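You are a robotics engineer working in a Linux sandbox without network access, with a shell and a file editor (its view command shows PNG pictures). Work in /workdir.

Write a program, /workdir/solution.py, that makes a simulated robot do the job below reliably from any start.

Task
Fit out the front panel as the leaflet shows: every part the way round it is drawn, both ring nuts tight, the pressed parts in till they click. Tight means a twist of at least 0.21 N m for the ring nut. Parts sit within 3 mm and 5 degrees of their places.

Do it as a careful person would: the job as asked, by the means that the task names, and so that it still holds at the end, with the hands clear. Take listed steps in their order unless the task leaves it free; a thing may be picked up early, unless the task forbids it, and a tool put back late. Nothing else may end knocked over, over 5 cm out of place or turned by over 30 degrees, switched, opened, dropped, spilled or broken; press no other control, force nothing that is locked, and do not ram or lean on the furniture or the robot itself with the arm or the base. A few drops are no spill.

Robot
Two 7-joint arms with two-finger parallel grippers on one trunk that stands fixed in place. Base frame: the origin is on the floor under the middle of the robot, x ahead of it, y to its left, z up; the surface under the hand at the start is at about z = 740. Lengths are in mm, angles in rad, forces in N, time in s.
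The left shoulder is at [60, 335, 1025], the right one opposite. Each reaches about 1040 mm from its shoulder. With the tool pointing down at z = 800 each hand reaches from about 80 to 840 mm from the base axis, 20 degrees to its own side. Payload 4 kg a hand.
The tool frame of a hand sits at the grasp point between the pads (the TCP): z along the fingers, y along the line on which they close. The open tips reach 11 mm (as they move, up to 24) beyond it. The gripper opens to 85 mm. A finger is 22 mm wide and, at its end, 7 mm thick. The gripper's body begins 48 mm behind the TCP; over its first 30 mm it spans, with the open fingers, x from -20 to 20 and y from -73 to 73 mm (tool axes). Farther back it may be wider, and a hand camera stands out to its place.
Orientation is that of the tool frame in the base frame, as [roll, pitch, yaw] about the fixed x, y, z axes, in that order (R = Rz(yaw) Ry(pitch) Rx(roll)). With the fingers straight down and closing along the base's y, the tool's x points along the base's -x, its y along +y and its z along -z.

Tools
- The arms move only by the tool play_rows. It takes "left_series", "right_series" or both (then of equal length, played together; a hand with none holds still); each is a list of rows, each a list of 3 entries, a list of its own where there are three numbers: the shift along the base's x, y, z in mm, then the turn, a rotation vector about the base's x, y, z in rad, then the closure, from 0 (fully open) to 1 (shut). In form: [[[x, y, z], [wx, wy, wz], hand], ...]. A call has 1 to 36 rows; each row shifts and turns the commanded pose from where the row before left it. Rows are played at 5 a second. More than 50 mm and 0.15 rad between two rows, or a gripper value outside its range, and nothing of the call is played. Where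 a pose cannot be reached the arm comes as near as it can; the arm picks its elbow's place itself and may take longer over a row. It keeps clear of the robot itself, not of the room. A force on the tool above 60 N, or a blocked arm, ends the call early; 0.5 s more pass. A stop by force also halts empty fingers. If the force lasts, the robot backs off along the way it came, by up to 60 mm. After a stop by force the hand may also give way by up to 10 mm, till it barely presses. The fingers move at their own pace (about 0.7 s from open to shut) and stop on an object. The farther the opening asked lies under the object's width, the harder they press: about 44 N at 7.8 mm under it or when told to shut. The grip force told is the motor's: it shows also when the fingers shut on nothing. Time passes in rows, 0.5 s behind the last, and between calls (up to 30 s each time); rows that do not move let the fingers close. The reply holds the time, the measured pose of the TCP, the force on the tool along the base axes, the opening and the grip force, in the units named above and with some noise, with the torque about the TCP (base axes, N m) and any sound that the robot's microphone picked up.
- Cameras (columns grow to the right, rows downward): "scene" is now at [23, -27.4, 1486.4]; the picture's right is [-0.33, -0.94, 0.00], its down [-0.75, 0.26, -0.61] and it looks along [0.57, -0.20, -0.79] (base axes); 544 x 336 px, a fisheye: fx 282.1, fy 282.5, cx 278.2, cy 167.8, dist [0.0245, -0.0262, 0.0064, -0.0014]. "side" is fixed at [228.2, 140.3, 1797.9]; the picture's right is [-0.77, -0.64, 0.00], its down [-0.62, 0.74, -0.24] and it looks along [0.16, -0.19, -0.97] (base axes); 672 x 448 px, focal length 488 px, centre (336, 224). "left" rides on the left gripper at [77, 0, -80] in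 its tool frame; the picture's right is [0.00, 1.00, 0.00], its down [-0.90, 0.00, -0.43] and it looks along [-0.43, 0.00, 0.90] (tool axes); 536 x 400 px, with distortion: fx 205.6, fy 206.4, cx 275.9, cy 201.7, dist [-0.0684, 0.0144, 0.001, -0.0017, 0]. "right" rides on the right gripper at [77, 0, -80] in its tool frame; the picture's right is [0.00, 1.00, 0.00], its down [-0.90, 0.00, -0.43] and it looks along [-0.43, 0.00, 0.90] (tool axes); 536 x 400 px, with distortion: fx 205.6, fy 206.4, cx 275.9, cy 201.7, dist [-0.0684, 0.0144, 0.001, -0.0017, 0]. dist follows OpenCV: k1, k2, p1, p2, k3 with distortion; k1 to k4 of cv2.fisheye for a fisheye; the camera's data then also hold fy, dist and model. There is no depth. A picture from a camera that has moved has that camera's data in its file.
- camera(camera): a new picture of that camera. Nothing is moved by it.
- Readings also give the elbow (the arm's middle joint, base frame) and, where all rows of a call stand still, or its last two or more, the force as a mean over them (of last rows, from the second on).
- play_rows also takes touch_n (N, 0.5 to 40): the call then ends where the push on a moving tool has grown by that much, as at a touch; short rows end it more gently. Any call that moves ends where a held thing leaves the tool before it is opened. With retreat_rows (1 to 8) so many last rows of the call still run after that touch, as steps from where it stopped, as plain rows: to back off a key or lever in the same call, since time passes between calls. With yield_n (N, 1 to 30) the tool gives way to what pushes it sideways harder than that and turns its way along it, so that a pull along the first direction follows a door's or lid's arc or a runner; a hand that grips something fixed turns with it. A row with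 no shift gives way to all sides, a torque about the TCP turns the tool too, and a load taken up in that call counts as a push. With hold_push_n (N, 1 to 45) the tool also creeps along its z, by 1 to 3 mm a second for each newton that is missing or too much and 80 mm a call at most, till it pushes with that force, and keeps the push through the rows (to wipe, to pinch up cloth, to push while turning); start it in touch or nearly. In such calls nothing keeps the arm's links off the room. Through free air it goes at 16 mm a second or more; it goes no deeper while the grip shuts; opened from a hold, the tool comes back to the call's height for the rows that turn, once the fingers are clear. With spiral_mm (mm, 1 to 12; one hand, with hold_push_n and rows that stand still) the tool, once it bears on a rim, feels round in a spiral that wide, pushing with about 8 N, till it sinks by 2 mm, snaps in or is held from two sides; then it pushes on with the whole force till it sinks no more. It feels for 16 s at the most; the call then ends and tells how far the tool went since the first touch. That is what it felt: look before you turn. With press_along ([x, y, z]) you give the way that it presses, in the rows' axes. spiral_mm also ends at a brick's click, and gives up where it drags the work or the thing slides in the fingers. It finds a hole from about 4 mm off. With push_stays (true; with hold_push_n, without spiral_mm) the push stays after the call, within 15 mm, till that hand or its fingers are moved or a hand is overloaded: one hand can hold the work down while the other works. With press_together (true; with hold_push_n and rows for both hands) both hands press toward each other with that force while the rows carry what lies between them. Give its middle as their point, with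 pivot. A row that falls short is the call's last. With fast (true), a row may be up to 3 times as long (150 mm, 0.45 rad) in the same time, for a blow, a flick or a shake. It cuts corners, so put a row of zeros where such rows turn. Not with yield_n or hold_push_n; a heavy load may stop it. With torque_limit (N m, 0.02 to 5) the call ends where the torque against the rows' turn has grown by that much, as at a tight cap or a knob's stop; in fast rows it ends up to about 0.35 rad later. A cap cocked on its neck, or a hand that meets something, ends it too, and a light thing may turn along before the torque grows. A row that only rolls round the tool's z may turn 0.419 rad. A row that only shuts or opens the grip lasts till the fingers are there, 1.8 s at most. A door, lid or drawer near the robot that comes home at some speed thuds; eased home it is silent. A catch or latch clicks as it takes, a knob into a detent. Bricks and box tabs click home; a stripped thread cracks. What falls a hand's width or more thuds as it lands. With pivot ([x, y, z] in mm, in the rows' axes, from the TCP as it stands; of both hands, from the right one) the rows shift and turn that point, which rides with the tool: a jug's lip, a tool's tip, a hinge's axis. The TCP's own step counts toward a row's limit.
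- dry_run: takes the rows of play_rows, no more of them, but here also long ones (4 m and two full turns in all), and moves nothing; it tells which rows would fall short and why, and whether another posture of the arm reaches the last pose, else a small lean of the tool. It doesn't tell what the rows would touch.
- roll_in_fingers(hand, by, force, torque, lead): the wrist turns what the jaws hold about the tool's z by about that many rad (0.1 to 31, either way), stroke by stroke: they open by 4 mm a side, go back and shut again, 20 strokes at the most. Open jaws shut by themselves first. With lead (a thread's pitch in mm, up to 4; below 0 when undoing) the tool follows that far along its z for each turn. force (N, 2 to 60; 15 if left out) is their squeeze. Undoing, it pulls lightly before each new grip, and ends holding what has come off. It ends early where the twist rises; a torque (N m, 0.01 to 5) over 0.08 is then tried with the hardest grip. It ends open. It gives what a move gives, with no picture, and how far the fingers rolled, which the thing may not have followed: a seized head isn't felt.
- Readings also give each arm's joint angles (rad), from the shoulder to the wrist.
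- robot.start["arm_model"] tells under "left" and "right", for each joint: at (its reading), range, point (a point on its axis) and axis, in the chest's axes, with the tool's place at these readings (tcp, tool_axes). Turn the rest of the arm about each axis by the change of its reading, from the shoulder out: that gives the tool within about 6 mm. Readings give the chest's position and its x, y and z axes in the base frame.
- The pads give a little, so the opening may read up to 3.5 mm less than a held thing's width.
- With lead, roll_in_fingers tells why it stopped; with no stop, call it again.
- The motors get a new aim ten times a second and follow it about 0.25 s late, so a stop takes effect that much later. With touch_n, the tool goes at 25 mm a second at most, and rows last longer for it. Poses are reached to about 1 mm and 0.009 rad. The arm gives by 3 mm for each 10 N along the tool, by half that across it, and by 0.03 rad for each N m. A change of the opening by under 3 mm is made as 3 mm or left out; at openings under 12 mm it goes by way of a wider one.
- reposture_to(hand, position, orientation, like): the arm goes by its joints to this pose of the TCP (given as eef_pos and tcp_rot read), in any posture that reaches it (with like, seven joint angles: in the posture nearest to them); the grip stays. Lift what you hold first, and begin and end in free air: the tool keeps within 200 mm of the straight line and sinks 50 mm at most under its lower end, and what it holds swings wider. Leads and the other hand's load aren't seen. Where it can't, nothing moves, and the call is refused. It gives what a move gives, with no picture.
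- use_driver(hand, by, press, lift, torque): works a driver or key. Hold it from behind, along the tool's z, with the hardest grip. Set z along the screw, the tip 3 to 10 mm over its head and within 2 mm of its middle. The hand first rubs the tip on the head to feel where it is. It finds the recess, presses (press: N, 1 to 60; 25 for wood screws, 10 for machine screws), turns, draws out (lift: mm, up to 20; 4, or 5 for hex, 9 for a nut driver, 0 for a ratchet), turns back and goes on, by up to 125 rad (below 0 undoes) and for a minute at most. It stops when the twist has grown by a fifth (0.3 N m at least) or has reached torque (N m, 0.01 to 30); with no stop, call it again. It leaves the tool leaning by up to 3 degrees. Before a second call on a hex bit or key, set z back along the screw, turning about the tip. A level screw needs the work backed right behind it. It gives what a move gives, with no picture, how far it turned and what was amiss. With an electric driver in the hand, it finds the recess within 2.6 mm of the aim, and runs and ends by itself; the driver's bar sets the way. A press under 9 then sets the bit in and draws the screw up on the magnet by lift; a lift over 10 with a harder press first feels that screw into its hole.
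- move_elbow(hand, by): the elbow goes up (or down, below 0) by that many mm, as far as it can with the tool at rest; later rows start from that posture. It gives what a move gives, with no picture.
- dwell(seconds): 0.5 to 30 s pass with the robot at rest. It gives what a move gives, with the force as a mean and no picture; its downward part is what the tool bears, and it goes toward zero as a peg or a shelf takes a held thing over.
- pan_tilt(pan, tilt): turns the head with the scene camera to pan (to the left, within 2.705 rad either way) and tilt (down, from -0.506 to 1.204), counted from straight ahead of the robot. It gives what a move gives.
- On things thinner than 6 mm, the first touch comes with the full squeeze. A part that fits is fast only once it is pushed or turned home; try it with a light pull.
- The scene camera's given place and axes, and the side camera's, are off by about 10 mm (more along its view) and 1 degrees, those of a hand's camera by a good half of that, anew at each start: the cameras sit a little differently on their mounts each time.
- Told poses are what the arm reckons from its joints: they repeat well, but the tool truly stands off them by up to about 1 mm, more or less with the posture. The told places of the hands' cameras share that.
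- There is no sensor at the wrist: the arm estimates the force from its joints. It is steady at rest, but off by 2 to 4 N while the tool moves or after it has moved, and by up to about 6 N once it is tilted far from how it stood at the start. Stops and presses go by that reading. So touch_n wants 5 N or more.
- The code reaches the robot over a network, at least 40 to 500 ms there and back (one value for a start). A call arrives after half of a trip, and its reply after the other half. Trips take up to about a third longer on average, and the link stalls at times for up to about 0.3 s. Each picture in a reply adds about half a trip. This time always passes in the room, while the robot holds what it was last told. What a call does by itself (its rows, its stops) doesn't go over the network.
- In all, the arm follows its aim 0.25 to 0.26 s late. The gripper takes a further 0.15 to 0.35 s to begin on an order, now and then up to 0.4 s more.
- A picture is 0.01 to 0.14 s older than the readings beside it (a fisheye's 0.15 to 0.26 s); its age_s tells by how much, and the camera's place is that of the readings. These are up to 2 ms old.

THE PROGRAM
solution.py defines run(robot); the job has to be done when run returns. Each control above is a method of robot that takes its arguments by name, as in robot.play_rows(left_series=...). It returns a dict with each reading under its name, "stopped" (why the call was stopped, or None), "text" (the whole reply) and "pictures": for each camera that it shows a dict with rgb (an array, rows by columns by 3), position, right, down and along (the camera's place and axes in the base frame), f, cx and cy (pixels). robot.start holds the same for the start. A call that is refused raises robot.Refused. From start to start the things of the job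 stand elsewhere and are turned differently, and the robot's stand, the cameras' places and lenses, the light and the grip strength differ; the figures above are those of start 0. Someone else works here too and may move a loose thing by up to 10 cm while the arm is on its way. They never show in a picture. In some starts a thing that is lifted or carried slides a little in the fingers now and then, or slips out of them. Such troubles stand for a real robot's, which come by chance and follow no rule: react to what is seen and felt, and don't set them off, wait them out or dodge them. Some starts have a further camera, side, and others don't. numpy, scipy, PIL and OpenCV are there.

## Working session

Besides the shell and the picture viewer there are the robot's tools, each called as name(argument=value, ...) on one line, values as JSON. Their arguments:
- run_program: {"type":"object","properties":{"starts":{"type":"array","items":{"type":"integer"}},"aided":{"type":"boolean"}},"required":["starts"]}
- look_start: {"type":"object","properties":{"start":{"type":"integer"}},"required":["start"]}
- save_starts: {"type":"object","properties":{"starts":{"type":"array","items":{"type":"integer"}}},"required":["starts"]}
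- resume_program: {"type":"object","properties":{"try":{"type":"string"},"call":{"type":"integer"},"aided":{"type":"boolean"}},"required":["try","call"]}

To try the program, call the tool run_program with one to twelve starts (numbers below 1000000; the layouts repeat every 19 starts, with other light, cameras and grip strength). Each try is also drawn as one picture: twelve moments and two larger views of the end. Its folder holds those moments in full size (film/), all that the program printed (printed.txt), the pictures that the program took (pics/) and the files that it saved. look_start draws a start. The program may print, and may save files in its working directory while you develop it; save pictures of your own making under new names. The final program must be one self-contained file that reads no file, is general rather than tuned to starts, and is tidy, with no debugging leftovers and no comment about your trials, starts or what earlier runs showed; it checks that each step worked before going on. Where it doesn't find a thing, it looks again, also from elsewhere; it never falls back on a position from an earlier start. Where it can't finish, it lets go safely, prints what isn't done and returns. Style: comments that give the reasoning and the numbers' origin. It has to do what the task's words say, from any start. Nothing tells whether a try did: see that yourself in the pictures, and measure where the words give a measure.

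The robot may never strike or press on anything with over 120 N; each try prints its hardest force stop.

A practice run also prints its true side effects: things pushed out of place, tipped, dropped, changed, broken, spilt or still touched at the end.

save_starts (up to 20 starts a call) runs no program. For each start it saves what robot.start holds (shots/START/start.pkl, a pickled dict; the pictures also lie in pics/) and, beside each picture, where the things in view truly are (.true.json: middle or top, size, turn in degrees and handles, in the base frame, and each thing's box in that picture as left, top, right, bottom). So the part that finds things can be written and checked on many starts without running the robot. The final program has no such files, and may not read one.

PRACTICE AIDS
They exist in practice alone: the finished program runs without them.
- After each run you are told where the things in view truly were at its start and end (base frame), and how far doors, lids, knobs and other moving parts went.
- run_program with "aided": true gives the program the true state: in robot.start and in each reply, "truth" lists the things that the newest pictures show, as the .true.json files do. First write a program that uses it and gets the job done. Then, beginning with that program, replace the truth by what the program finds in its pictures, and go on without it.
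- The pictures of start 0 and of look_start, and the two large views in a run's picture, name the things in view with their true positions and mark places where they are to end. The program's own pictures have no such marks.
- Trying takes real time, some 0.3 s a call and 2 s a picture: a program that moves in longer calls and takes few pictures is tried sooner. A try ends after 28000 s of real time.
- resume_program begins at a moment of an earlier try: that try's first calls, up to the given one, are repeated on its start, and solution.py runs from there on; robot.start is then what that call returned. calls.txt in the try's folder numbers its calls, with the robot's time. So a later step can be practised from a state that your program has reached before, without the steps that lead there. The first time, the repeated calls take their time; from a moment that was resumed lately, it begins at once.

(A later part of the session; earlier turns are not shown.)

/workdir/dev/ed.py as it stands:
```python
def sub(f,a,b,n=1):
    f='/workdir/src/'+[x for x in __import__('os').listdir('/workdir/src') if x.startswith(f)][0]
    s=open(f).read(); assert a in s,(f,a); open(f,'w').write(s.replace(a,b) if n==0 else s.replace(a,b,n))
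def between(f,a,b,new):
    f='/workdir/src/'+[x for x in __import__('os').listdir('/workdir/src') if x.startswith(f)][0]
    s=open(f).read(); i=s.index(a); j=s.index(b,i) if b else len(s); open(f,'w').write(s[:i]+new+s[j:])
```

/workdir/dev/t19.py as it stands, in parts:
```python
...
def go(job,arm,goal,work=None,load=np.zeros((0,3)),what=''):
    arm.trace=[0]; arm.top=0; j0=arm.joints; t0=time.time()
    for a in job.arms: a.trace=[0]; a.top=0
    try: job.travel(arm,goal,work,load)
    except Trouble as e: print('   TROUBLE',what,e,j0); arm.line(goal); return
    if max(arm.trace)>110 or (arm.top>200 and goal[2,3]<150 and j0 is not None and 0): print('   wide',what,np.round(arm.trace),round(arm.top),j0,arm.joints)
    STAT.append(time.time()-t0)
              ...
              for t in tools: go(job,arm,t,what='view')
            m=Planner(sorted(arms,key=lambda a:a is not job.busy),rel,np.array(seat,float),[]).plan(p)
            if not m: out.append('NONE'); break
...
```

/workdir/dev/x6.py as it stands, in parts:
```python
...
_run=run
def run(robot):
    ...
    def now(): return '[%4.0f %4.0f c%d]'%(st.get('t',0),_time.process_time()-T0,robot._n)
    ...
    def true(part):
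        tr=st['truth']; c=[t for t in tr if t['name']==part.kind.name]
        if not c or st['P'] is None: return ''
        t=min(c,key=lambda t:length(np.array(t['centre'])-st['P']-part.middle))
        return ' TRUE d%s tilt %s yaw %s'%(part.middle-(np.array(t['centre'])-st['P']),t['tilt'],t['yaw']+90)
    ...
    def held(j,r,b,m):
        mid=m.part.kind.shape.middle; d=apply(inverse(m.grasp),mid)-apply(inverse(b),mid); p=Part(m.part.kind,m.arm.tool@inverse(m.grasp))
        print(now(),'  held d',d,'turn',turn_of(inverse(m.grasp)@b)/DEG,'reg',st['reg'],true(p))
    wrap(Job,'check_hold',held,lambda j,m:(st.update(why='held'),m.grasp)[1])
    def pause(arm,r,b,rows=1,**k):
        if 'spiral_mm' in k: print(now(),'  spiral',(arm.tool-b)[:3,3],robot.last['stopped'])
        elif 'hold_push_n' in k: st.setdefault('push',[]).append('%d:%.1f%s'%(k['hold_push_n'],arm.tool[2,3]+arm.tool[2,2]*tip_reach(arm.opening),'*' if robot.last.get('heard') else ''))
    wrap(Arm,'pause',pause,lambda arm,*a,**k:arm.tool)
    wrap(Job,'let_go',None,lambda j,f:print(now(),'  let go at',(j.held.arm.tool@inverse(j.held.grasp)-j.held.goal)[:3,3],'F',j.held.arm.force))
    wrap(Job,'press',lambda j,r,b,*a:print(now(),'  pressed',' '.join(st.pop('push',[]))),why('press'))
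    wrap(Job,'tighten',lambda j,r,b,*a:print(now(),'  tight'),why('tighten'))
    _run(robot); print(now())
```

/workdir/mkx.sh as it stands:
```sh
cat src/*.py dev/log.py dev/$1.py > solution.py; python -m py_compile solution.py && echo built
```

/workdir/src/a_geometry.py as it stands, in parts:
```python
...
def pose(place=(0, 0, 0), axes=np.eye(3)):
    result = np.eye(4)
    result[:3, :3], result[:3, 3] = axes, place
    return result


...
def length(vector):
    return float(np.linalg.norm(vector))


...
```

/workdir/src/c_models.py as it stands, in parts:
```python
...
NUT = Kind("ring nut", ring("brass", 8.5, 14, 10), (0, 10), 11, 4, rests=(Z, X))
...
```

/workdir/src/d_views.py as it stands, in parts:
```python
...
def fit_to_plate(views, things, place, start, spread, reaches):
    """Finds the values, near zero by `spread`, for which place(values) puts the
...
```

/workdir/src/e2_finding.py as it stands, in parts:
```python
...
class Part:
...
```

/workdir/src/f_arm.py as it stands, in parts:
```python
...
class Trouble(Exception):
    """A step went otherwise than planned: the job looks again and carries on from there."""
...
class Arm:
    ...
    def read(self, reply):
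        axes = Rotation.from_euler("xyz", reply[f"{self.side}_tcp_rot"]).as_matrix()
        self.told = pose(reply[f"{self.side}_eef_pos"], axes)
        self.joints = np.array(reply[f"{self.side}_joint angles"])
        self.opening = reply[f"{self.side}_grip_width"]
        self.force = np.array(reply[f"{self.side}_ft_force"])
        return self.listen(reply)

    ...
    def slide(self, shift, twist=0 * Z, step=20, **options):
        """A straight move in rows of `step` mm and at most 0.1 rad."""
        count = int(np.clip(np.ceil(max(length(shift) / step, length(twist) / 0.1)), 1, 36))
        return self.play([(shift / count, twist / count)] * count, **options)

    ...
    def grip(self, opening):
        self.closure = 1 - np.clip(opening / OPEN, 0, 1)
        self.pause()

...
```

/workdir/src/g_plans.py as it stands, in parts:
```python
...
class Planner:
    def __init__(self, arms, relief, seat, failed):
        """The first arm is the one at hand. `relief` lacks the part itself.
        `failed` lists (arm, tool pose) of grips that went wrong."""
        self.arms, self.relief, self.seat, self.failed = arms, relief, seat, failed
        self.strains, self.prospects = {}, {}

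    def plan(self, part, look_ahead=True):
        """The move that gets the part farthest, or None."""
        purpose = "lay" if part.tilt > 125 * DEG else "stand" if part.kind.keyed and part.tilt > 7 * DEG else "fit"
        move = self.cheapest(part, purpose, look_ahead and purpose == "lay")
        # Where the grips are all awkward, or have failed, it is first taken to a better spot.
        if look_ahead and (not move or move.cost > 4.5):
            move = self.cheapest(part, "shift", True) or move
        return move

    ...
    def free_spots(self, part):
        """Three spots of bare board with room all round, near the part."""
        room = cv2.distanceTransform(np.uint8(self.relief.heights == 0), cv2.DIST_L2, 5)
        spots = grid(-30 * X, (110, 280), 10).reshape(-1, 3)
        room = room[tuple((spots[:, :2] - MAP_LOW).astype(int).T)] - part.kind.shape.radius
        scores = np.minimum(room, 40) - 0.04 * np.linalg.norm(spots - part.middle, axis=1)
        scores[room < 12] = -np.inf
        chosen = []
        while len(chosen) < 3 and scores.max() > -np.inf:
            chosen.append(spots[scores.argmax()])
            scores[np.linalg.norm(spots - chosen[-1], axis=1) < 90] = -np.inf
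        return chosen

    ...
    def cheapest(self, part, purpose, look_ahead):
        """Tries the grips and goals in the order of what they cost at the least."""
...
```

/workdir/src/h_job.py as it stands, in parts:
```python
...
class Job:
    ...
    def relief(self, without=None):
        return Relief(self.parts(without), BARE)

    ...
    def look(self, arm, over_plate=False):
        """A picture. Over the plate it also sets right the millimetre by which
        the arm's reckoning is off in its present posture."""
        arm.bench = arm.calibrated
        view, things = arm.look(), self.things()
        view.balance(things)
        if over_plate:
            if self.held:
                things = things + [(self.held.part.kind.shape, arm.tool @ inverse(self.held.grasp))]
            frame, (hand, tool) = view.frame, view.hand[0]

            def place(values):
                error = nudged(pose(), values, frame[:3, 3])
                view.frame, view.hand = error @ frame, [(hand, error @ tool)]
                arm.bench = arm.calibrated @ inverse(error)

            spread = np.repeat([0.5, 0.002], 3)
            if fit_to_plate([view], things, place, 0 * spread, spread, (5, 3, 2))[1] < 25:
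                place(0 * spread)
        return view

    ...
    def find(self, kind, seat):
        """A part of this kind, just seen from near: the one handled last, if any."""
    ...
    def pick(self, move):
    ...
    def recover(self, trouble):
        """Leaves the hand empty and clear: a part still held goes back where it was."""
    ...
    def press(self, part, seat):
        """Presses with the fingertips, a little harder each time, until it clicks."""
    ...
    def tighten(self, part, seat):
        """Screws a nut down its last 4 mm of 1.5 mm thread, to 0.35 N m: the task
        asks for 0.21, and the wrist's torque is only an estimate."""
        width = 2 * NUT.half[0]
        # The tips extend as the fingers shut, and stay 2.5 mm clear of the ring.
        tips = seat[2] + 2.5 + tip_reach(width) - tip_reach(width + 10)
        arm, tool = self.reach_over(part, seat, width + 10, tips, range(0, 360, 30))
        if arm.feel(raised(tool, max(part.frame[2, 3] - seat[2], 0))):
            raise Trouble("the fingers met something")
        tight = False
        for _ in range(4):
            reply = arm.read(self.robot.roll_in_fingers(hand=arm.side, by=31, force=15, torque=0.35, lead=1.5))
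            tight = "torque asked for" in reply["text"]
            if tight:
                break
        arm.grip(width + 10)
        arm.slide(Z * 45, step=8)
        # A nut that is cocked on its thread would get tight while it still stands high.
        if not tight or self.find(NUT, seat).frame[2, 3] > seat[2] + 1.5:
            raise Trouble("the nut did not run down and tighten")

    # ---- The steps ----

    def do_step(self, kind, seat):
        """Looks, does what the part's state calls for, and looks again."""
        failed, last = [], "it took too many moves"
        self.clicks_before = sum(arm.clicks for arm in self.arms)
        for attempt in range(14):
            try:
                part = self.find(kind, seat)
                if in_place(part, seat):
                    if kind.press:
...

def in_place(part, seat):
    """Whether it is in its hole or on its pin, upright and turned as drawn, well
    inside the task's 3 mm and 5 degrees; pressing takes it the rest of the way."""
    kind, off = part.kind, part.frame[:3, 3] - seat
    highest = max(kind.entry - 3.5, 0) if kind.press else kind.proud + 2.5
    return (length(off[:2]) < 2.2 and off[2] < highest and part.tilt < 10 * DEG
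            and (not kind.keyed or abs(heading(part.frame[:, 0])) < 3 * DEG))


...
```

```bash
cd /workdir; cat > /tmp/e.py <<'EOF'
exec(open('/workdir/dev/ed.py').read())
between('h_','        tight = False\n','    # ---- The steps','''        tight = False
        for _ in range(4):
            reply = arm.read(self.robot.roll_in_fingers(hand=arm.side, by=31, force=15, torque=0.35, lead=1.5))
            tight = "torque asked for" in reply["text"]
            if tight:
                break
        arm.grip(width + 10)
        arm.slide(Z * 45, step=8)
        return tight

''')
between('h_','    def do_step(','def in_place','''    def choose_move(self, part, seat, failed):
        """The part's next move; with no room for the fingers, that of a neighbour out of the way."""
        arms = sorted(self.arms, key=lambda arm: arm is not self.busy)
        move = Planner(arms, self.relief(part), seat, failed).plan(part)
        for other in sorted(self.loose, key=lambda other: length(other.middle - part.middle))[1:]:
            if move is None and length(other.middle - part.middle) < 120:
                move = Planner(arms, self.relief(other), seat, failed, part).cheapest(other, "shift", False)
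        if move is None:
            raise Trouble("no grip reaches it")
        return move

    def do_step(self, kind, seat):
        """Looks, does what the part's state calls for, and looks again."""
        failed, tight, last = [], False, "it took too many moves"
        self.clicks_before = sum(arm.clicks for arm in self.arms)
        for _ in range(14):
            try:
                part = self.find(kind, seat)
                if not in_place(part, seat):
                    move = self.choose_move(part, seat, failed)
                    failed.append((move.arm, move.part.frame @ move.grasp))
                    self.pick(move)
                    (self.insert if move.purpose == "fit" else self.set_down)(move)
                    failed.pop()
                # A nut that is cocked on its thread would get tight while it still stands high.
                elif kind is NUT and not (tight and part.frame[2, 3] < seat[2] + 1.5):
                    tight = self.tighten(part, seat)
                else:
                    if kind.press:
                        self.press(part, seat)
                    self.loose.remove(part)
                    self.fitted.append(Part(kind, pose(seat)))
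                    return
            except Trouble as trouble:
                last = trouble
                print(f"{kind.name}: {trouble}; looking again")
                self.recover(trouble)
        raise Trouble(f"{kind.name}: {last}")


''')
between('g_','    def __init__(self, arms, relief','    def plan(','''    def __init__(self, arms, relief, seat, failed, shunned=None):
        """The first arm is the one at hand. `relief` lacks the part itself. `failed` lists
        (arm, tool pose) of grips that went wrong. Nothing is put near the part `shunned`."""
        self.arms, self.relief, self.seat, self.failed, self.shunned = arms, relief, seat, failed, shunned
        self.strains, self.prospects = {}, {}

''')
sub('g_','''        scores[room < 12] = -np.inf
''','''        scores[room < 12] = -np.inf
        if self.shunned:
            scores[np.linalg.norm(spots - self.shunned.middle, axis=1) < 130] = -np.inf
''')
sub('h_','''            spread = np.repeat([0.5, 0.002], 3)
            if fit_to_plate([view], things, place, 0 * spread, spread, (5, 3, 2))[1] < 25:''','''            spread = np.repeat([0.5, 0.002], 3)
            self.count = fit_to_plate([view], things, place, 0 * spread, spread, (5, 3, 2))[1]
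            if self.count < 25:''')
EOF
python /tmp/e.py
python - <<'EOF'
s=open('/workdir/dev/x6.py').read()
s=s.replace("'reg',st['reg'],true(p))","'reg',st['reg'],getattr(j,'count',0),true(p))")
s=s.replace("print(now(),'  tight')","print(now(),'  tight',r)")
s=s.replace("    _run(robot); print(now())","""    import io,contextlib,sys
    class Tee:
        def __init__(s): s.f=open('trace.txt','w'); s.keep=[]; s.b=''
        def write(s,t):
            s.f.write(t); s.f.flush(); s.b+=t
            while '\\n' in s.b:
                l,s.b=s.b.split('\\n',1)
                if l[:1]!='[': s.keep.append(l[:90])
        def flush(s): pass
    tee=Tee()
    try:
        with contextlib.redirect_stdout(tee): _run(robot)
    finally: print('\\n'.join(tee.keep[-7:]),len(tee.keep),now())""")
open('/workdir/dev/x6.py','w').write(s)
EOF
sed -i 's/            m=Planner(sorted(arms,key=lambda a:a is not job.busy),rel,np.array(seat,float),\[\]).plan(p)/            m=Planner(sorted(arms,key=lambda a:a is not job.busy),rel,np.array(seat,float),[]).plan(p)/; s/max(arm.trace)>110/max(arm.trace)>170/' dev/t19.py
export OMP_NUM_THREADS=1; (timeout 550 python dev/t19.py 0 3 8 12 1 2 > /tmp/a.txt 2>&1 & timeout 550 python dev/t19.py 5 9 13 15 17 18 > /tmp/b.txt 2>&1; wait); cut -c1-220 /tmp/a.txt /tmp/b.txt | head -70; sh mkx.sh x6
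```

```text
0 pointer knob [  55. -352.   -6.] 180 6.1s lay r 1.7 | stand r 1.8 | fit r 0.0
3 rocker switch [ 36. 130.   7.] 85 2.3s shift l 0.8 | stand l 1.5 | fit l 0.2
8 dust cap [ 24. 327.  -4.] 180 10.8s shift l 1.6 | lay l 2.3 | fit l 2.5
8 rocker switch [-33. 337.  -1.] 170 4.3s shift l 1.3 | lay l 2.3 | stand l 1.2 | fit l 0.1
   wide pick [  0. 180.] 120 [ 0.08  0.77 -0.51  1.63  0.46  0.87 -0.24] [ 0.48  0.7  -0.27  2.35 -0.88 -0.83  0.28]
12 dust cap [-131.  334.   -7.] 90 2.1s NONE
12 pointer knob [ 120. -348.   -6.] 180 7.9s lay r 1.8 | stand r 1.8 | fit r 0.1
1 rocker switch [-43. 189.   7.] 85 1.7s shift l 1.0 | stand l 1.5 | fit l 0.3
2 rocker switch [ 18. 220.   7.] 85 1.7s shift l 2.9 | stand l 1.5 | fit l 0.0
0.04041927103783674 0.24627327919006348
5 rocker switch [-162.  159.    7.] 85 2.0s shift r 0.5 | stand l 1.5 | fit l 0.0
5 yellow lamp [-68. 333.  -9.] 90 0.8s fit l 4.0
9 dust cap [ 34. 174.   8.] 90 2.9s shift r 0.2 | fit l 3.5
9 no dust cap
15 dust cap [-136.  185.    8.] 90 8.8s shift r 0.4 | fit r 3.6
15 dust cap [-168.  109.    8.] 90 2.6s shift r 0.2 | fit l 4.0
17 dust cap [ 41. 139.   8.] 90 5.6s shift l 0.2 | fit l 3.7
   wide carry [  0. 357.  24.  26.  21.] 227 [ 0.51  1.09 -0.81  1.97 -1.91 -1.69 -0.04] [ 0.04  0.94 -0.66  1.43 -0.12  0.92 -1.45]
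18 dust cap [ -9. 208.   8.] 90 4.0s shift r 0.3 | fit l 3.6
18 rocker switch [-19. 278.   7.] 85 2.0s shift l 2.6 | stand l 1.5 | fit l 0.1
18 yellow lamp [-167.  -81.    6.] 90 3.1s shift l 0.0 | fit l 4.0
0.04044695722645727 0.22993111610412598
built
```

run_program(starts=[0,3,8,12,2,18], aided=true)

```text
start 0: the program ran to its end; ended at 2485 s after 1099 calls; force stops 0; side effects: none; picture: runs/014_start0/film.png
truly, at the start (base frame, mm): black insulating ring middle [420.0, -222.0, 759.0], turned 2.0 degrees; red insulating ring middle [416.0, -282.0, 759.0], turned 170.0 degrees; vent louvre middle [574.0, 99.0, 765.0], turned -73.0 degrees; current meter middle [345.0, 145.0, 768.0], turned 104.0 degrees; rocker switch middle [514.0, 215.0, 762.0], turned -132.0 degrees; green lamp middle [435.0, 311.0, 746.0], turned -137.0 degrees; yellow lamp middle [547.0, -160.0, 761.0], turned -4.0 degrees; dust cap middle [351.0, 38.0, 763.0], turned -108.0 degrees; dust cap middle [385.0, 274.0, 748.0], turned 86.0 degrees; white scale ring middle [583.0, -205.0, 759.0], turned -90.0 degrees; blue scale ring middle [568.0, -294.0, 759.0], turned 149.0 degrees; pointer knob middle [553.0, -411.0, 748.0], turned -43.0 degrees; pointer knob middle [457.0, 47.0, 763.0], turned -61.0 degrees; ring nut middle [423.0, -345.0, 760.0], turned -90.0 degrees; ring nut middle [503.0, -345.0, 760.0], turned -90.0 degrees; panel plate middle [498.0, -60.0, 783.0], turned -90.0 degrees
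truly, at the end (base frame, mm): black insulating ring middle [426.0, -19.0, 787.0], turned 4.0 degrees; red insulating ring middle [427.0, -99.0, 787.0], turned 169.0 degrees; vent louvre middle [489.0, -59.0, 787.0], turned -90.0 degrees; current meter middle [579.0, -37.0, 780.0], turned -90.0 degrees; rocker switch middle [539.0, -59.0, 782.0], turned -90.0 degrees; green lamp middle [579.0, -85.0, 782.0], turned 93.0 degrees; yellow lamp middle [579.0, -111.0, 782.0], turned -125.0 degrees; dust cap middle [427.0, -19.0, 804.0], turned 118.0 degrees; dust cap middle [427.0, -99.0, 804.0], turned 135.0 degrees; white scale ring middle [539.0, -17.0, 787.0], turned -90.0 degrees; blue scale ring middle [539.0, -101.0, 787.0], turned -90.0 degrees; pointer knob middle [579.0, -434.0, 748.0], turned 139.0 degrees; pointer knob middle [539.0, -17.0, 800.0], turned -89.0 degrees; ring nut middle [427.0, -19.0, 797.0], turned -105.0 degrees; ring nut middle [427.0, -99.0, 797.0], turned -110.0 degrees
pointer knob: there is no clear way for the hand; looking again
pointer knob: there is no clear way for the hand; looking again
pointer knob: there is no clear way for the hand; looking again
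pointer knob: there is no clear way for the hand; looking again
Stopped: pointer knob: there is no clear way for the hand
The hand is clear of the work, but not parked: there is no clear way for the hand
Not done: pointer knob 26 [2460  397 c1092]

start 3: the program ran to its end; ended at 2332 s after 1056 calls; force stops 0; side effects: none; picture: runs/014_start3/film.png
truly, at the start (base frame, mm): black insulating ring middle [373.0, -55.0, 759.0], turned -90.0 degrees; red insulating ring middle [373.0, -125.0, 759.0], turned -90.0 degrees; vent louvre middle [509.0, 355.0, 765.0], turned -102.0 degrees; current meter middle [438.0, 255.0, 770.0], turned -90.0 degrees; rocker switch middle [484.0, 220.0, 762.0], turned 38.0 degrees; green lamp middle [416.0, 408.0, 761.0], turned 122.0 degrees; yellow lamp middle [295.0, 396.0, 761.0], turned -53.0 degrees; dust cap middle [478.0, 185.0, 763.0], turned -75.0 degrees; dust cap middle [370.0, 433.0, 748.0], turned 47.0 degrees; white scale ring middle [533.0, -55.0, 759.0], turned -90.0 degrees; blue scale ring middle [526.0, -109.0, 759.0], turned -100.0 degrees; pointer knob middle [329.0, -280.0, 748.0], turned -11.0 degrees; pointer knob middle [326.0, -89.0, 763.0], turned 155.0 degrees; ring nut middle [373.0, -195.0, 760.0], turned -90.0 degrees; ring nut middle [453.0, -195.0, 760.0], turned -90.0 degrees; panel plate middle [448.0, 90.0, 783.0], turned -90.0 degrees
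truly, at the end (base frame, mm): black insulating ring middle [376.0, 130.0, 787.0], turned -93.0 degrees; red insulating ring middle [377.0, 50.0, 787.0], turned -69.0 degrees; vent louvre middle [439.0, 90.0, 787.0], turned -90.0 degrees; current meter middle [529.0, 111.0, 780.0], turned -90.0 degrees; rocker switch middle [489.0, 90.0, 782.0], turned -90.0 degrees; green lamp middle [529.0, 63.0, 782.0], turned 89.0 degrees; yellow lamp middle [529.0, 37.0, 782.0], turned -174.0 degrees; dust cap middle [377.0, 130.0, 804.0], turned 104.0 degrees; dust cap middle [377.0, 50.0, 804.0], turned 120.0 degrees; white scale ring middle [489.0, 132.0, 787.0], turned -90.0 degrees; blue scale ring middle [489.0, 48.0, 787.0], turned -90.0 degrees; pointer knob middle [489.0, 132.0, 800.0], turned -91.0 degrees; pointer knob middle [489.0, 48.0, 800.0], turned -90.0 degrees; ring nut middle [377.0, 130.0, 797.0], turned -99.0 degrees; ring nut middle [377.0, 50.0, 797.0], turned -89.0 degrees
ring nut: the part is no longer where it was; looking again
The panel is fitted out. 2 [2320  478 c1056]

start 8: the program ran to its end; ended at 4512 s after 1877 calls; force stops 0; side effects: none; picture: runs/014_start8/film.png
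truly, at the start (base frame, mm): black insulating ring middle [473.0, -155.0, 759.0], turned -90.0 degrees; red insulating ring middle [473.0, -225.0, 759.0], turned -90.0 degrees; vent louvre middle [615.0, 137.0, 765.0], turned 107.0 degrees; current meter middle [413.0, 327.0, 762.0], turned 65.0 degrees; rocker switch middle [516.0, 329.0, 752.0], turned 106.0 degrees; green lamp middle [395.0, 23.0, 761.0], turned -163.0 degrees; yellow lamp middle [543.0, -120.0, 761.0], turned -12.0 degrees; dust cap middle [570.0, 321.0, 751.0], turned 140.0 degrees; dust cap middle [387.0, 67.0, 763.0], turned 140.0 degrees; white scale ring middle [633.0, -155.0, 759.0], turned -90.0 degrees; blue scale ring middle [653.0, -232.0, 759.0], turned 100.0 degrees; pointer knob middle [399.0, -267.0, 763.0], turned 34.0 degrees; pointer knob middle [584.0, -360.0, 748.0], turned 167.0 degrees; ring nut middle [473.0, -307.0, 760.0], turned -134.0 degrees; ring nut middle [567.0, -313.0, 760.0], turned -176.0 degrees; panel plate middle [548.0, -10.0, 783.0], turned -90.0 degrees
truly, at the end (base frame, mm): black insulating ring middle [476.0, 30.0, 787.0], turned -91.0 degrees; red insulating ring middle [476.0, -51.0, 787.0], turned -94.0 degrees; vent louvre middle [538.0, -10.0, 787.0], turned -90.0 degrees; current meter middle [413.0, 327.0, 762.0], turned 65.0 degrees; rocker switch middle [588.0, -10.0, 784.0], turned -90.0 degrees; green lamp middle [395.0, 23.0, 761.0], turned -163.0 degrees; yellow lamp middle [543.0, -120.0, 761.0], turned -12.0 degrees; dust cap middle [476.0, -50.0, 804.0], turned 161.0 degrees; dust cap middle [476.0, 30.0, 804.0], turned 137.0 degrees; white scale ring middle [633.0, -155.0, 759.0], turned -90.0 degrees; blue scale ring middle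 [653.0, -232.0, 759.0], turned 100.0 degrees; pointer knob middle [399.0, -267.0, 763.0], turned 34.0 degrees; pointer knob middle [584.0, -360.0, 748.0], turned 167.0 degrees; ring nut middle [476.0, 30.0, 797.0], turned -141.0 degrees; ring nut middle [476.0, -50.0, 797.0], turned -178.0 degrees
rocker switch: it is nowhere to be seen; looking again
rocker switch: it is nowhere to be seen; looking again
rocker switch: it is nowhere to be seen; looking again
rocker switch: it is nowhere to be seen; looking again
rocker switch: it is nowhere to be seen; looking again
Stopped: rocker switch: it is nowhere to be seen
Not done: rocker switch, current meter, green lamp, yellow lamp, white scale ring, blue sc 12 [1432 3952 c1877]

start 12: the program ran to its end; ended at 2300 s after 1118 calls; force stops 0; side effects: none; picture: runs/014_start12/film.png
truly, at the start (base frame, mm): black insulating ring middle [373.0, -55.0, 759.0], turned -90.0 degrees; red insulating ring middle [373.0, -125.0, 759.0], turned -90.0 degrees; vent louvre middle [561.0, 277.0, 765.0], turned 78.0 degrees; current meter middle [370.0, 428.0, 761.0], turned 87.0 degrees; rocker switch middle [280.0, 129.0, 762.0], turned -145.0 degrees; green lamp middle [394.0, 196.0, 761.0], turned -107.0 degrees; yellow lamp middle [307.0, 175.0, 761.0], turned -75.0 degrees; dust cap middle [316.0, 424.0, 748.0], turned 96.0 degrees; dust cap middle [333.0, 257.0, 763.0], turned -12.0 degrees; white scale ring middle [536.0, -37.0, 759.0], turned 77.0 degrees; blue scale ring middle [554.0, -138.0, 759.0], turned -146.0 degrees; pointer knob middle [568.0, -259.0, 748.0], turned -44.0 degrees; pointer knob middle [333.0, -207.0, 763.0], turned -175.0 degrees; ring nut middle [373.0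, -195.0, 760.0], turned -90.0 degrees; ring nut middle [453.0, -195.0, 760.0], turned -90.0 degrees; panel plate middle [448.0, 90.0, 783.0], turned -90.0 degrees
truly, at the end (base frame, mm): black insulating ring middle [376.0, 129.0, 787.0], turned -97.0 degrees; red insulating ring middle [378.0, 50.0, 787.0], turned -90.0 degrees; vent louvre middle [438.0, 90.0, 787.0], turned -90.0 degrees; current meter middle [528.0, 112.0, 780.0], turned -90.0 degrees; rocker switch middle [488.0, 90.0, 782.0], turned -90.0 degrees; green lamp middle [528.0, 64.0, 782.0], turned -94.0 degrees; yellow lamp middle [528.0, 38.0, 782.0], turned -122.0 degrees; dust cap middle [376.0, 50.0, 804.0], turned 33.0 degrees; dust cap middle [376.0, 130.0, 804.0], turned -100.0 degrees; white scale ring middle [488.0, 132.0, 787.0], turned -90.0 degrees; blue scale ring middle [488.0, 48.0, 787.0], turned -89.0 degrees; pointer knob middle [488.0, 48.0, 800.0], turned -87.0 degrees; pointer knob middle [488.0, 132.0, 800.0], turned -91.0 degrees; ring nut middle [376.0, 50.0, 797.0], turned -80.0 degrees; ring nut middle [376.0, 130.0, 797.0], turned -97.0 degrees
dust cap: no grip reaches it; looking again
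REFUSED reposture_to it found no way there; nothing moved
REFUSED reposture_to it found no way there; nothing moved
REFUSED reposture_to it found no way there; nothing moved
yellow lamp: a move was refused: it found no way there; nothing moved; looking again
REFUSED reposture_to it found no way there; nothing moved
The panel is fitted out. 7 [2283  426 c1114]

start 2: the program ran to its end; ended at 2956 s after 1214 calls; force stops 0; side effects: none; picture: runs/014_start2/film.png
truly, at the start (base frame, mm): black insulating ring middle [323.0, -55.0, 759.0], turned -90.0 degrees; red insulating ring middle [323.0, -125.0, 759.0], turned -90.0 degrees; vent louvre middle [499.0, 318.0, 765.0], turned -77.0 degrees; current meter middle [404.0, 431.0, 761.0], turned 73.0 degrees; rocker switch middle [416.0, 310.0, 762.0], turned -135.0 degrees; green lamp middle [307.0, 353.0, 761.0], turned 138.0 degrees; yellow lamp middle [251.0, 138.0, 761.0], turned 16.0 degrees; dust cap middle [408.0, 188.0, 763.0], turned -128.0 degrees; dust cap middle [245.0, 348.0, 763.0], turned 49.0 degrees; white scale ring middle [483.0, -55.0, 759.0], turned -90.0 degrees; blue scale ring middle [500.0, -110.0, 759.0], turned 155.0 degrees; pointer knob middle [445.0, -181.0, 763.0], turned 84.0 degrees; pointer knob middle [236.0, 53.0, 763.0], turned -70.0 degrees; ring nut middle [323.0, -195.0, 760.0], turned -90.0 degrees; ring nut middle [403.0, -195.0, 760.0], turned -90.0 degrees; panel plate middle [398.0, 90.0, 783.0], turned -90.0 degrees
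truly, at the end (base frame, mm): black insulating ring middle [326.0, 130.0, 787.0], turned -90.0 degrees; red insulating ring middle [327.0, 49.0, 787.0], turned -91.0 degrees; vent louvre middle [388.0, 90.0, 787.0], turned -90.0 degrees; current meter middle [404.0, 431.0, 761.0], turned 73.0 degrees; rocker switch middle [438.0, 89.0, 784.0], turned -90.0 degrees; green lamp middle [307.0, 353.0, 761.0], turned 138.0 degrees; yellow lamp middle [251.0, 138.0, 761.0], turned 16.0 degrees; dust cap middle [326.0, 50.0, 804.0], turned 104.0 degrees; dust cap middle [326.0, 130.0, 804.0], turned 58.0 degrees; white scale ring middle [483.0, -55.0, 759.0], turned -90.0 degrees; blue scale ring middle [500.0, -110.0, 759.0], turned 155.0 degrees; pointer knob middle [445.0, -181.0, 763.0], turned 84.0 degrees; pointer knob middle [236.0, 53.0, 763.0], turned -70.0 degrees; ring nut middle [326.0, 50.0, 797.0], turned -98.0 degrees; ring nut middle [326.0, 130.0, 797.0], turned -99.0 degrees
rocker switch: the fingers met something; looking again
rocker switch: it is nowhere to be seen; looking again
rocker switch: it is nowhere to be seen; looking again
rocker switch: it is nowhere to be seen; looking again
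rocker switch: it is nowhere to be seen; looking again
Stopped: rocker switch: it is nowhere to be seen
Not done: rocker switch, current meter, green lamp, yellow lamp, white scale ring, blue sc 13 [1575 1187 c1214]

start 18: the program ran to its end; ended at 1281 s after 527 calls; force stops 0; side effects: none; picture: runs/014_start18/film.png
truly, at the start (base frame, mm): black insulating ring middle [323.0, -205.0, 759.0], turned -90.0 degrees; red insulating ring middle [323.0, -275.0, 759.0], turned -90.0 degrees; vent louvre middle [520.0, 191.0, 765.0], turned -86.0 degrees; current meter middle [380.0, 277.0, 762.0], turned -39.0 degrees; rocker switch middle [379.0, 218.0, 762.0], turned -156.0 degrees; green lamp middle [228.0, 155.0, 761.0], turned 25.0 degrees; yellow lamp middle [231.0, -141.0, 761.0], turned -163.0 degrees; dust cap middle [264.0, 203.0, 763.0], turned 38.0 degrees; dust cap middle [389.0, 149.0, 763.0], turned -87.0 degrees; white scale ring middle [483.0, -205.0, 759.0], turned -90.0 degrees; blue scale ring middle [483.0, -275.0, 759.0], turned -90.0 degrees; pointer knob middle [279.0, 59.0, 763.0], turned -101.0 degrees; pointer knob middle [397.0, -414.0, 748.0], turned -107.0 degrees; ring nut middle [341.0, -344.0, 760.0], turned -145.0 degrees; ring nut middle [403.0, -345.0, 760.0], turned -90.0 degrees; leaflet middle [664.0, -60.0, 888.0], turned -90.0 degrees
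truly, at the end (base frame, mm): black insulating ring middle [326.0, -20.0, 787.0], turned -92.0 degrees; red insulating ring middle [327.0, -101.0, 787.0], turned -90.0 degrees; vent louvre middle [520.0, 191.0, 765.0], turned -86.0 degrees; current meter middle [380.0, 277.0, 762.0], turned -39.0 degrees; rocker switch middle [379.0, 218.0, 762.0], turned -156.0 degrees; green lamp middle [228.0, 155.0, 761.0], turned 25.0 degrees; yellow lamp middle [267.0, -198.0, 761.0], turned 120.0 degrees; dust cap middle [326.0, -20.0, 804.0], turned 10.0 degrees; dust cap middle [281.0, -34.0, 763.0], turned -150.0 degrees; white scale ring middle [483.0, -205.0, 759.0], turned -90.0 degrees; blue scale ring middle [483.0, -275.0, 759.0], turned -90.0 degrees; pointer knob middle [458.0, 70.0, 763.0], turned -109.0 degrees; pointer knob middle [397.0, -414.0, 748.0], turned -107.0 degrees; ring nut middle [326.0, -20.0, 797.0], turned -135.0 degrees; ring nut middle [326.0, -100.0, 797.0], turned -83.0 degrees
dust cap: no grip reaches it; looking again
dust cap: no grip reaches it; looking again
dust cap: no grip reaches it; looking again
dust cap: no grip reaches it; looking again
dust cap: no grip reaches it; looking again
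Stopped: dust cap: no grip reaches it
Not done: dust cap, vent louvre, rocker switch, current meter, green lamp, yellow lamp, wh 13 [1060  362 c527]
```

```bash
cd /workdir; ls runs/014_start0; sed -n '/green lamp at/,$p' runs/014_start0/trace.txt | cut -c1-170 | head -64
```

```text
calls.txt
film
film.png
log.pkl
pics
printed.txt
solution.py
trace.txt
[1379  254 c570] see green lamp at [-63.5 370.5  -8.5] tilt 90 yaw -47.5 b 0.56 TRUE d[-0.5 -0.5  0.5] tilt 90 yaw -47.0
[1379  255 c570]   fit l  o23 45/42>45/-88 drop 9.5 cost 2.94 
[1409  255 c581]   picked: refit [ 0.2 -0.1 -0. ] w 12.2/13.0
[1409  256 c585]   held d [-0.2  0.2 -0.1] turn [0.1 1.3 0. ] reg [ 0.2 -0.3  0.1] 57  TRUE d[-0.2  0.1  0.8] tilt 0 yaw 183.0
[1409  256 c589]   let go at [0.2 0.3 8.8] F [-1.   2.   0.8]
[1439  258 c601] see green lamp at [ 79.9 -25.9  15. ] tilt 0 yaw 69.9 b 0.65 TRUE d[-0.1  0.1  1. ] tilt 0 yaw 184.0
[1459  258 c609]   pressed 10:40.9*
[1474  265 c620] see yellow lamp at [ 49.1 -99.7   6.5] tilt 90 yaw 93.2 b 0.71 TRUE d[0.1 1.3 0.5] tilt 90 yaw 86.0
[1474  267 c620]   shift r  o23 15/2>15/0 drop 0.0 cost 0.23 [  24. -140.]
[1509  267 c630]   picked: refit [-0.2 -0.2  0. ] w 12.9/13.0
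[1509  267 c634]   held d [-0.3  0.1 -0. ] turn [-0.   0.3  0.2] reg [0. 0. 0.] 99  TRUE d[-0.5  0.9 -0.4] tilt 90 yaw -3.0
[1509  267 c635]   let go at [-0.6 -0.3 -0.3] F [-2.3 -0.1  5.2]
[1527  273 c646] see yellow lamp at [   9.9 -138.5    6.5] tilt 90 yaw -90.4 b 0.70 TRUE d[-0.1  0.5  0.5] tilt 90 yaw 180.0
[1527  274 c646]   fit r  o23 37/-0>53/-72 drop 9.0 cost 3.21 
[1558  274 c656]   picked: refit [-0.   0.1  0. ] w 11.9/13.0
REFUSED reposture_to it found no way there; nothing moved
REFUSED reposture_to it found no way there; nothing moved
yellow lamp: a move was refused: it found no way there; nothing moved; looking again
[1558  274 c662]   let go at [-56.  -86.8  -6.1] F [-1.   0.1  0.7]
[1588  280 c673] see yellow lamp at [   9.7 -138.4    6.5] tilt 90 yaw -87.4 b 0.72 TRUE d[-0.3  0.6  0.5] tilt 90 yaw 180.0
[1588  281 c673]   fit r  o23 37/-180>53/121 drop 9.0 cost 3.31 
[1623  281 c683]   picked: refit [-0.1  0.  -0. ] w 12.2/13.0
REFUSED reposture_to it found no way there; nothing moved
REFUSED reposture_to it found no way there; nothing moved
yellow lamp: a move was refused: it found no way there; nothing moved; looking again
[1623  281 c688]   let go at [-56.1 -86.9  -6.9] F [-2.6  1.   7.2]
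[1662  287 c701] see yellow lamp at [  10.7 -138.5    6.5] tilt 90 yaw 90.4 b 0.74 TRUE d[-0.3  1.5  0.5] tilt 90 yaw 180.0
[1662  287 c701]   fit l  o23 45/-0>45/-136 drop 8.0 cost 3.82 
[1706  287 c713]   picked: refit [-0.  -0.2  0. ] w 11.9/13.0
REFUSED reposture_to it found no way there; nothing moved
[1706  288 c722]   held d [ 0.   0.1 -0. ] turn [-0.4  1.1  1.3] reg [-0.  -0.3 -0.5] 30  TRUE d[ 0.2 -0.2  0.3] tilt 0 yaw -31.0
[1706  288 c726]   let go at [-0.4 -0.4  8. ] F [-1.3  0.5 -1. ]
[1749  290 c737] see yellow lamp at [ 80.  -52.1  14.6] tilt 0 yaw -116.7 b 0.75 TRUE d[ 0.  -0.1  0.6] tilt 0 yaw -35.0
[1773  290 c746]   pressed 10:41.9 15:40.8*
[1773  297 c756] see white scale ring at [  84.9 -144.9   -0. ] tilt 0 yaw -0.0 b 0.72 TRUE d[-0.1  0.1 -0. ] tilt 0 yaw 0.0
[1773  298 c756]   fit r  o42 0/-11>0/-11 drop 0.0 cost 0.33 
[1821  299 c764]   picked: refit [-0.  -0.1  0. ] w 31.3/32.0
[1821  299 c768]   held d [-0.2  0.3 -0. ] turn [-0.  -0.   0.1] reg [-0.2 -0.1 -0.1] 88  TRUE d[-0.1  0.1 -0.7] tilt 0 yaw 0.0
[1821  299 c772]   let go at [0.1 0.5 1.1] F [-1.2  0.3 -0.4]
[1840  302 c781] see white scale ring at [40.3 42.3 29.6] tilt 0 yaw -0.2 b 0.40 TRUE d[0.4 0.3 0.6] tilt 0 yaw 0.0
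[1872  302 c796]   pressed 10:37.2 15:37.1 20:37.0 25:36.9 30:35.8* 1:36.0
[1877  311 c804] see blue scale ring at [  69.7 -234.1    4. ] tilt 180 yaw -93.9 b 0.73 TRUE d[-0.3  0.9 -0. ] tilt 0 yaw 239.0
[1877  313 c804]   lay r  o42 45/99>45/90 drop 0.5 cost 2.16 [  70. -234.]
[1912  313 c814]   picked: refit [ 0.4 -0.6  0. ] w 32.0/32.0
[1912  314 c819]   held d [-0.4 -0.3 -0.1] turn [ 0.1 -0.1  0.2] reg [0. 0. 0.] 88  TRUE d[0.  1.1 0.3] tilt 90 yaw 270.0
[1912  314 c820]   let go at [-0.3  0.4  0.3] F [ 0.4 -0.4  0.1]
[1938  321 c832] see blue scale ring at [  66.1 -230.1   14.4] tilt 90 yaw -179.6 b 0.58 TRUE d[ 0.1  0.9 -0.6] tilt 90 yaw -90.0
[1938  321 c832]   stand r  o42 55/90>35/76 drop 5.0 cost 1.79 [  70. -230.]
[1970  322 c843]   picked: refit [-0.2 -0.1 -0. ] w 29.6/32.0
[1970  322 c848]   held d [ 0.6 -0.1  0.1] turn [ 0.1  0.4 -1.6] reg [0. 0. 0.] 88  TRUE d[0.4 0.2 0.1] tilt 1 yaw 233.0
[1970  322 c849]   let go at [-0.  -0.1  4.7] F [-1.5  1.6  0.8]
[1994  330 c860] see blue scale ring at [  70.  -229.6    3.9] tilt 180 yaw -98.9 b 0.77 TRUE d[-0.   0.4 -0.1] tilt 0 yaw 232.0
[1994  332 c860]   lay r  o42 45/105>45/90 drop 0.6 cost 2.18 [  70. -234.]
[2026  333 c870]   picked: refit [ 0.4 -1.   0. ] w 31.6/32.0
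[2026  333 c875]   held d [-0.3 -0.3 -0. ] turn [-0.   0.  -0.1] reg [0. 0. 0.] 88  TRUE d[ 0.1  1.3 -0.6] tilt 90 yaw -90.0
[2026  333 c876]   let go at [-0.1  0.  -0.6] F [-1.4 -1.   4.3]
[2051  339 c887] see blue scale ring at [  73.2 -230.6   14.5] tilt 90 yaw 179.4 b 0.59 TRUE d[ 0.2  0.4 -0.5] tilt 90 yaw 269.0
[2051  340 c887]   stand r  o42 55/89>35/98 drop 5.0 cost 1.79 [  70. -230.]
[2081  340 c898]   picked: refit [-0.3  0.1 -0. ] w 29.6/32.0
[2081  340 c903]   held d [1.1 0.  0.2] turn [-0.7  0.1 -2.9] reg [0. 0. 0.] 88  TRUE d[-0.6  0.3  0.6] tilt 0 yaw 211.0
[2081  340 c904]   let go at [0.3 0.1 4.4] F [-1.2  1.5  0.5]
[2105  347 c915] see blue scale ring at [  70.3 -228.7    0. ] tilt 0 yaw -153.1 b 0.96 TRUE d[-0.7  1.3  0. ] tilt 0 yaw 207.0
[2105  348 c915]   fit r  o42 0/31>0/-176 drop 0.0 cost 0.42 
[2133  348 c923]   picked: refit [-0.1 -0.2  0. ] w 32.0/32.0
```

```bash
cd /workdir; sed -n '/see rocker/,$p' runs/014_start8/trace.txt | cut -c1-170 | head -28; echo; sed -n '/see rocker/,$p' runs/014_start2/trace.txt | cut -c1-170 | head -24; echo;  sed -n '/see dust/,$p' runs/014_start18/trace.txt | cut -c1-170 | head -32
```

```text
[1171  283 c478] see rocker switch at [-32.4 339.5  -3. ] tilt 170 yaw -164.3 b 0.36 TRUE d[-0.4  0.5 -0. ] tilt 170 yaw 196.0
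[1171  285 c478]   shift l  o31 10/-74>10/-60 drop 0.0 cost 1.07 [ 68. 259.]
[1204  285 c487]   picked: refit [ 0.1 -0.1 -0. ] w 21.2/21.0
[1204  285 c491]   held d [ 0.1 -0.   0. ] turn [-0.  -0.6 -0.3] reg [-0. -0.  0.] 171  TRUE d[ 0.6 -0.1 -0.3] tilt 170 yaw 211.0
[1204  285 c492]   let go at [-0.7 -1.1 -2.3] F [ 0.4 -0.1 -0.8]
[1222  292 c503] see rocker switch at [ 68.9 258.5  11.2] tilt 170 yaw -149.3 b 0.73 TRUE d[-0.1 -0.5 -0.8] tilt 170 yaw 210.0
[1222  292 c503]   lay l  o25 30/31>55/90 drop 2.3 cost 3.00 [ 70. 247.]
[1250  293 c511]   picked: refit [ 0.2  0.3 -0. ] w 14.8/14.6
[1250  293 c515]   held d [ 0.2 -0.1  0. ] turn [-0.   2.1 -0.2] reg [-0. -0.  0.] 171  TRUE d[0.1 0.4 0.8] tilt 85 yaw -90.0
[1250  293 c516]   let go at [0.2 0.2 2.6] F [1.3 0.4 0.9]
[1276  298 c527] see rocker switch at [ 70.2 259.1  10.4] tilt 85 yaw -89.6 b 0.75 TRUE d[0.2 0.1 0.4] tilt 85 yaw -89.0
[1276  298 c527]   stand l  o25 45/91>40/90 drop 0.0 cost 1.21 [ 70. 260.]
[1301  298 c537]   picked: refit [-0.2 -0.3  0. ] w 14.8/14.6
[1301  298 c542]   held d [-0.  -0.1  0. ] turn [0.2 0.7 0.8] reg [-0. -0.  0.] 171  TRUE d[-0.5  0.1 -0.2] tilt 1 yaw -90.0
[1301  298 c543]   let go at [-0.5 -0.2 -0.6] F [ 0.5 -0.1  4.1]
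[1325  303 c554] see rocker switch at [ 70.  259.2  -0. ] tilt 0 yaw -89.8 b 0.59 TRUE d[-0.   0.2  0.3] tilt 0 yaw -90.0
[1325  303 c554]   fit l  o25 0/90>0/180 drop 0.1 cost 0.13 
[1347  303 c562]   picked: refit [ 0.   0.1 -0. ] w 14.8/14.6
[1347  304 c566]   held d [-0.5 -0.  -0.1] turn [ 0.1  0.8 -0.2] reg [ 0.1  0.1 -0.4] 100  TRUE d[ 0.3 -0.1 -0.5] tilt 0 yaw 0.0
[1347  304 c570]   let go at [0.3 0.1 1.3] F [ 0.  -0.3  2.2]
[1432  416 c612] survey 7 missing ['rocker switch'] extra []
[1432  479 c643] survey 7 missing ['rocker switch'] extra []
[1432  558 c674] survey 7 missing ['rocker switch'] extra []
rocker switch: it is nowhere to be seen; looking again
[1432  677 c706] survey 7 missing ['rocker switch'] extra []
[1432  774 c738] survey 7 missing ['rocker switch'] extra []
[1432  853 c769] survey 7 missing ['rocker switch'] extra []
[1432  939 c800] survey 7 missing ['rocker switch'] extra []

[1062  229 c440] see rocker switch at [ 17.9 219.8   7.3] tilt 85 yaw -45.4 b 0.52 TRUE d[-0.1 -0.2  0.3] tilt 85 yaw -45.0
[1062  229 c440]   stand l  o26 30/-135>55/60 drop 2.1 cost 3.89 [ 60. 220.]
rocker switch: the fingers met something; looking again
[1093  234 c459] see rocker switch at [ 18.2 220.    7.3] tilt 85 yaw -45.6 b 0.66 TRUE d[0.2 0.  0.3] tilt 85 yaw -45.0
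[1093  234 c459]   stand l  o26 30/44>55/60 drop 0.0 cost 2.77 [ 60. 220.]
rocker switch: the fingers met something; looking again
[1131  241 c478] see rocker switch at [ 18.  219.5   7.3] tilt 85 yaw -45.7 b 0.79 TRUE d[ 0.  -0.5  0.3] tilt 85 yaw -45.0
[1131  241 c478]   stand l  o26 55/-136>30/-120 drop 0.0 cost 3.40 [ 60. 220.]
rocker switch: the fingers met something; looking again
[1174  247 c498] see rocker switch at [ 17.9 219.8   7.3] tilt 85 yaw -45.7 b 0.67 TRUE d[-0.1 -0.2  0.3] tilt 85 yaw -45.0
[1174  248 c498]   shift l  o26 15/-136>15/-120 drop 0.0 cost 1.85 [ 53. 208.]
rocker switch: the fingers met something; looking again
[1205  253 c515] see rocker switch at [ 18.  219.8   7.2] tilt 85 yaw -45.6 b 0.66 TRUE d[-0.  -0.2  0.2] tilt 85 yaw -45.0
[1205  254 c515]   shift l  o26 0/44>0/60 drop 0.0 cost 1.12 [ 53. 208.]
rocker switch: the fingers met something; looking again
[1241  261 c532] see rocker switch at [ 18.1 219.5   7.3] tilt 85 yaw -45.6 b 0.80 TRUE d[ 0.1 -0.5  0.3] tilt 85 yaw -45.0
[1241  261 c532]   shift r  o26 15/44>15/60 drop 0.0 cost 1.82 [ 53. 208.]
rocker switch: the fingers met something; looking again
[1269  268 c556] see rocker switch at [ 18.1 219.9   7.3] tilt 85 yaw -45.7 b 0.67 TRUE d[ 0.1 -0.1  0.3] tilt 85 yaw -45.0
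[1269  269 c556]   shift r  o26 15/-136>15/-150 drop 0.0 cost 2.12 [ 58. 123.]
rocker switch: the fingers met something; looking again
[1339  274 c579] see rocker switch at [ 18.1 219.7   7.3] tilt 85 yaw -45.7 b 0.69 TRUE d[ 0.1 -0.3  0.3] tilt 85 yaw -45.0
[1339  275 c579]   shift l ROUGH o41 0/-61>0/-45 drop 0.0 cost 2.83 [ 53. 208.]
[1394  275 c587]   picked: refit [-0.2  0.2  0. ] w 29.6/30.6

[ 705  167 c258] see dust cap at [-134.4  262.7    7.9] tilt 90 yaw -24.0 b 0.65 TRUE d[-0.4 -0.3 -0.1] tilt 90 yaw 128.0
[ 705  168 c258]   shift r  o26 0/66>0/90 drop 0.0 cost 0.04 [-140.  280.]
[ 743  168 c266]   picked: refit [ 0.3  0.1 -0. ] w 16.0/16.0
[ 743  168 c270]   held d [-1.5  0.2 -0.3] turn [-0.1  1.1 -0.4] reg [0. 0. 0.] 195  TRUE d[-0.3 -1.1 -2.6] tilt 90 yaw 90.0
[ 743  168 c271]   let go at [-0.  -0.2 -3. ] F [0.4 0.7 2.5]
[ 758  174 c282] see dust cap at [-136.1  271.     7.9] tilt 90 yaw -0.6 b 0.61 TRUE d[-0.1 -0.  -0.1] tilt 90 yaw 90.0
[ 758  174 c282]   fit r  o26 55/90>35/56 drop 4.0 cost 2.54 
[ 787  174 c293]   picked: refit [ 0.1  0.  -0. ] w 15.5/16.0
[ 787  175 c299]   held d [-0.3  0.3 -0.1] turn [-0.   0.4 -1.4] reg [0.4 0.7 0.1] 110  TRUE d[-0.1  0.1  0.1] tilt 0 yaw 101.0
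[ 787  175 c303]   let go at [ 0.1 -0.2  4. ] F [ 2.3 -0.6  0.4]
[ 817  178 c314] see dust cap at [-71.9  39.8  38.4] tilt 0 yaw 42.5 b 0.87 TRUE d[ 0.1 -0.2 -1.1] tilt 0 yaw 100.0
[ 841  178 c326]   pressed 10:60.2 15:59.9 20:59.8 25:59.7 30:58.7*
[ 846  186 c334] see dust cap at [ -9.  208.7   8. ] tilt 90 yaw -24.5 b 0.45 TRUE d[ 0.  -0.3 -0. ] tilt 90 yaw 3.0
[ 846  188 c334]   shift r  o26 0/64>0/90 drop 0.0 cost 0.35 [ 60. 120.]
[ 870  188 c342]   picked: refit [-0.2 -0.2  0. ] w 16.0/16.0
[ 870  188 c346]   held d [0.6 0.1 0.1] turn [0.  0.2 0.6] reg [0. 0. 0.] 272  TRUE d[-0.4  0.3  0. ] tilt 90 yaw 22.0
[ 870  188 c347]   let go at [-0.1  0.3  0.4] F [-0.8  1.1  6.3]
[ 890  196 c358] see dust cap at [ 62.1 130.3   7.9] tilt 90 yaw -179.0 b 0.65 TRUE d[ 0.1  0.3 -0.1] tilt 90 yaw 90.0
[ 890  196 c358]   fit l  o26 55/-89>35/-118 drop 4.0 cost 3.01 
[ 936  197 c372]   picked: refit [-0.4 -0.  -0. ] w 15.3/16.0
dust cap: the part left the fingers; looking again
[ 936  197 c376]   let go at [-70.7  75.4  35. ] F [0.4 2.2 1.1]
[ 953  209 c389] see dust cap at [-116.6   25.5    8. ] tilt 90 yaw 30.7 b 0.40 TRUE d[ 0.4 -0.5  0. ] tilt 90 yaw -60.0
[ 953  211 c389]   shift l  o30 0/-170>0/-175 drop 0.0 cost 0.01 [ 60. 130.]
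[ 988  212 c398]   picked: refit [-0.   0.1 -0. ] w 20.0/20.4
[ 988  212 c402]   held d [0.5 0.  0.1] turn [ 0.1 -1.1 -1.8] reg [0. 0. 0.] 272  TRUE d[-0.2 -0.3  0.8] tilt 0 yaw -18.0
[ 988  212 c403]   let go at [ 0.1 -0.3  0.9] F [-1.   1.   1.7]
[1004  223 c414] see dust cap at [-116.5   25.5    7.9] tilt 90 yaw 28.1 b 0.48 TRUE d[ 0.5 -0.5 -0.1] tilt 90 yaw -60.0
[1004  225 c414]   shift l  o23 0/19>0/30 drop 0.0 cost 0.03 [-142. -147.]
[1043  225 c424]   picked: refit [-0.4  0.3  0. ] w 12.7/13.0
[1043  225 c428]   held d [-0.3  0.1 -0.1] turn [-0.3  0.2 -0.1] reg [0. 0. 0.] 272  TRUE d[-0.6  0.1  0.4] tilt 90 yaw -85.0
[1043  225 c429]   let go at [-0.  0.  0.] F [ 1.  -0.2  2.3]
```

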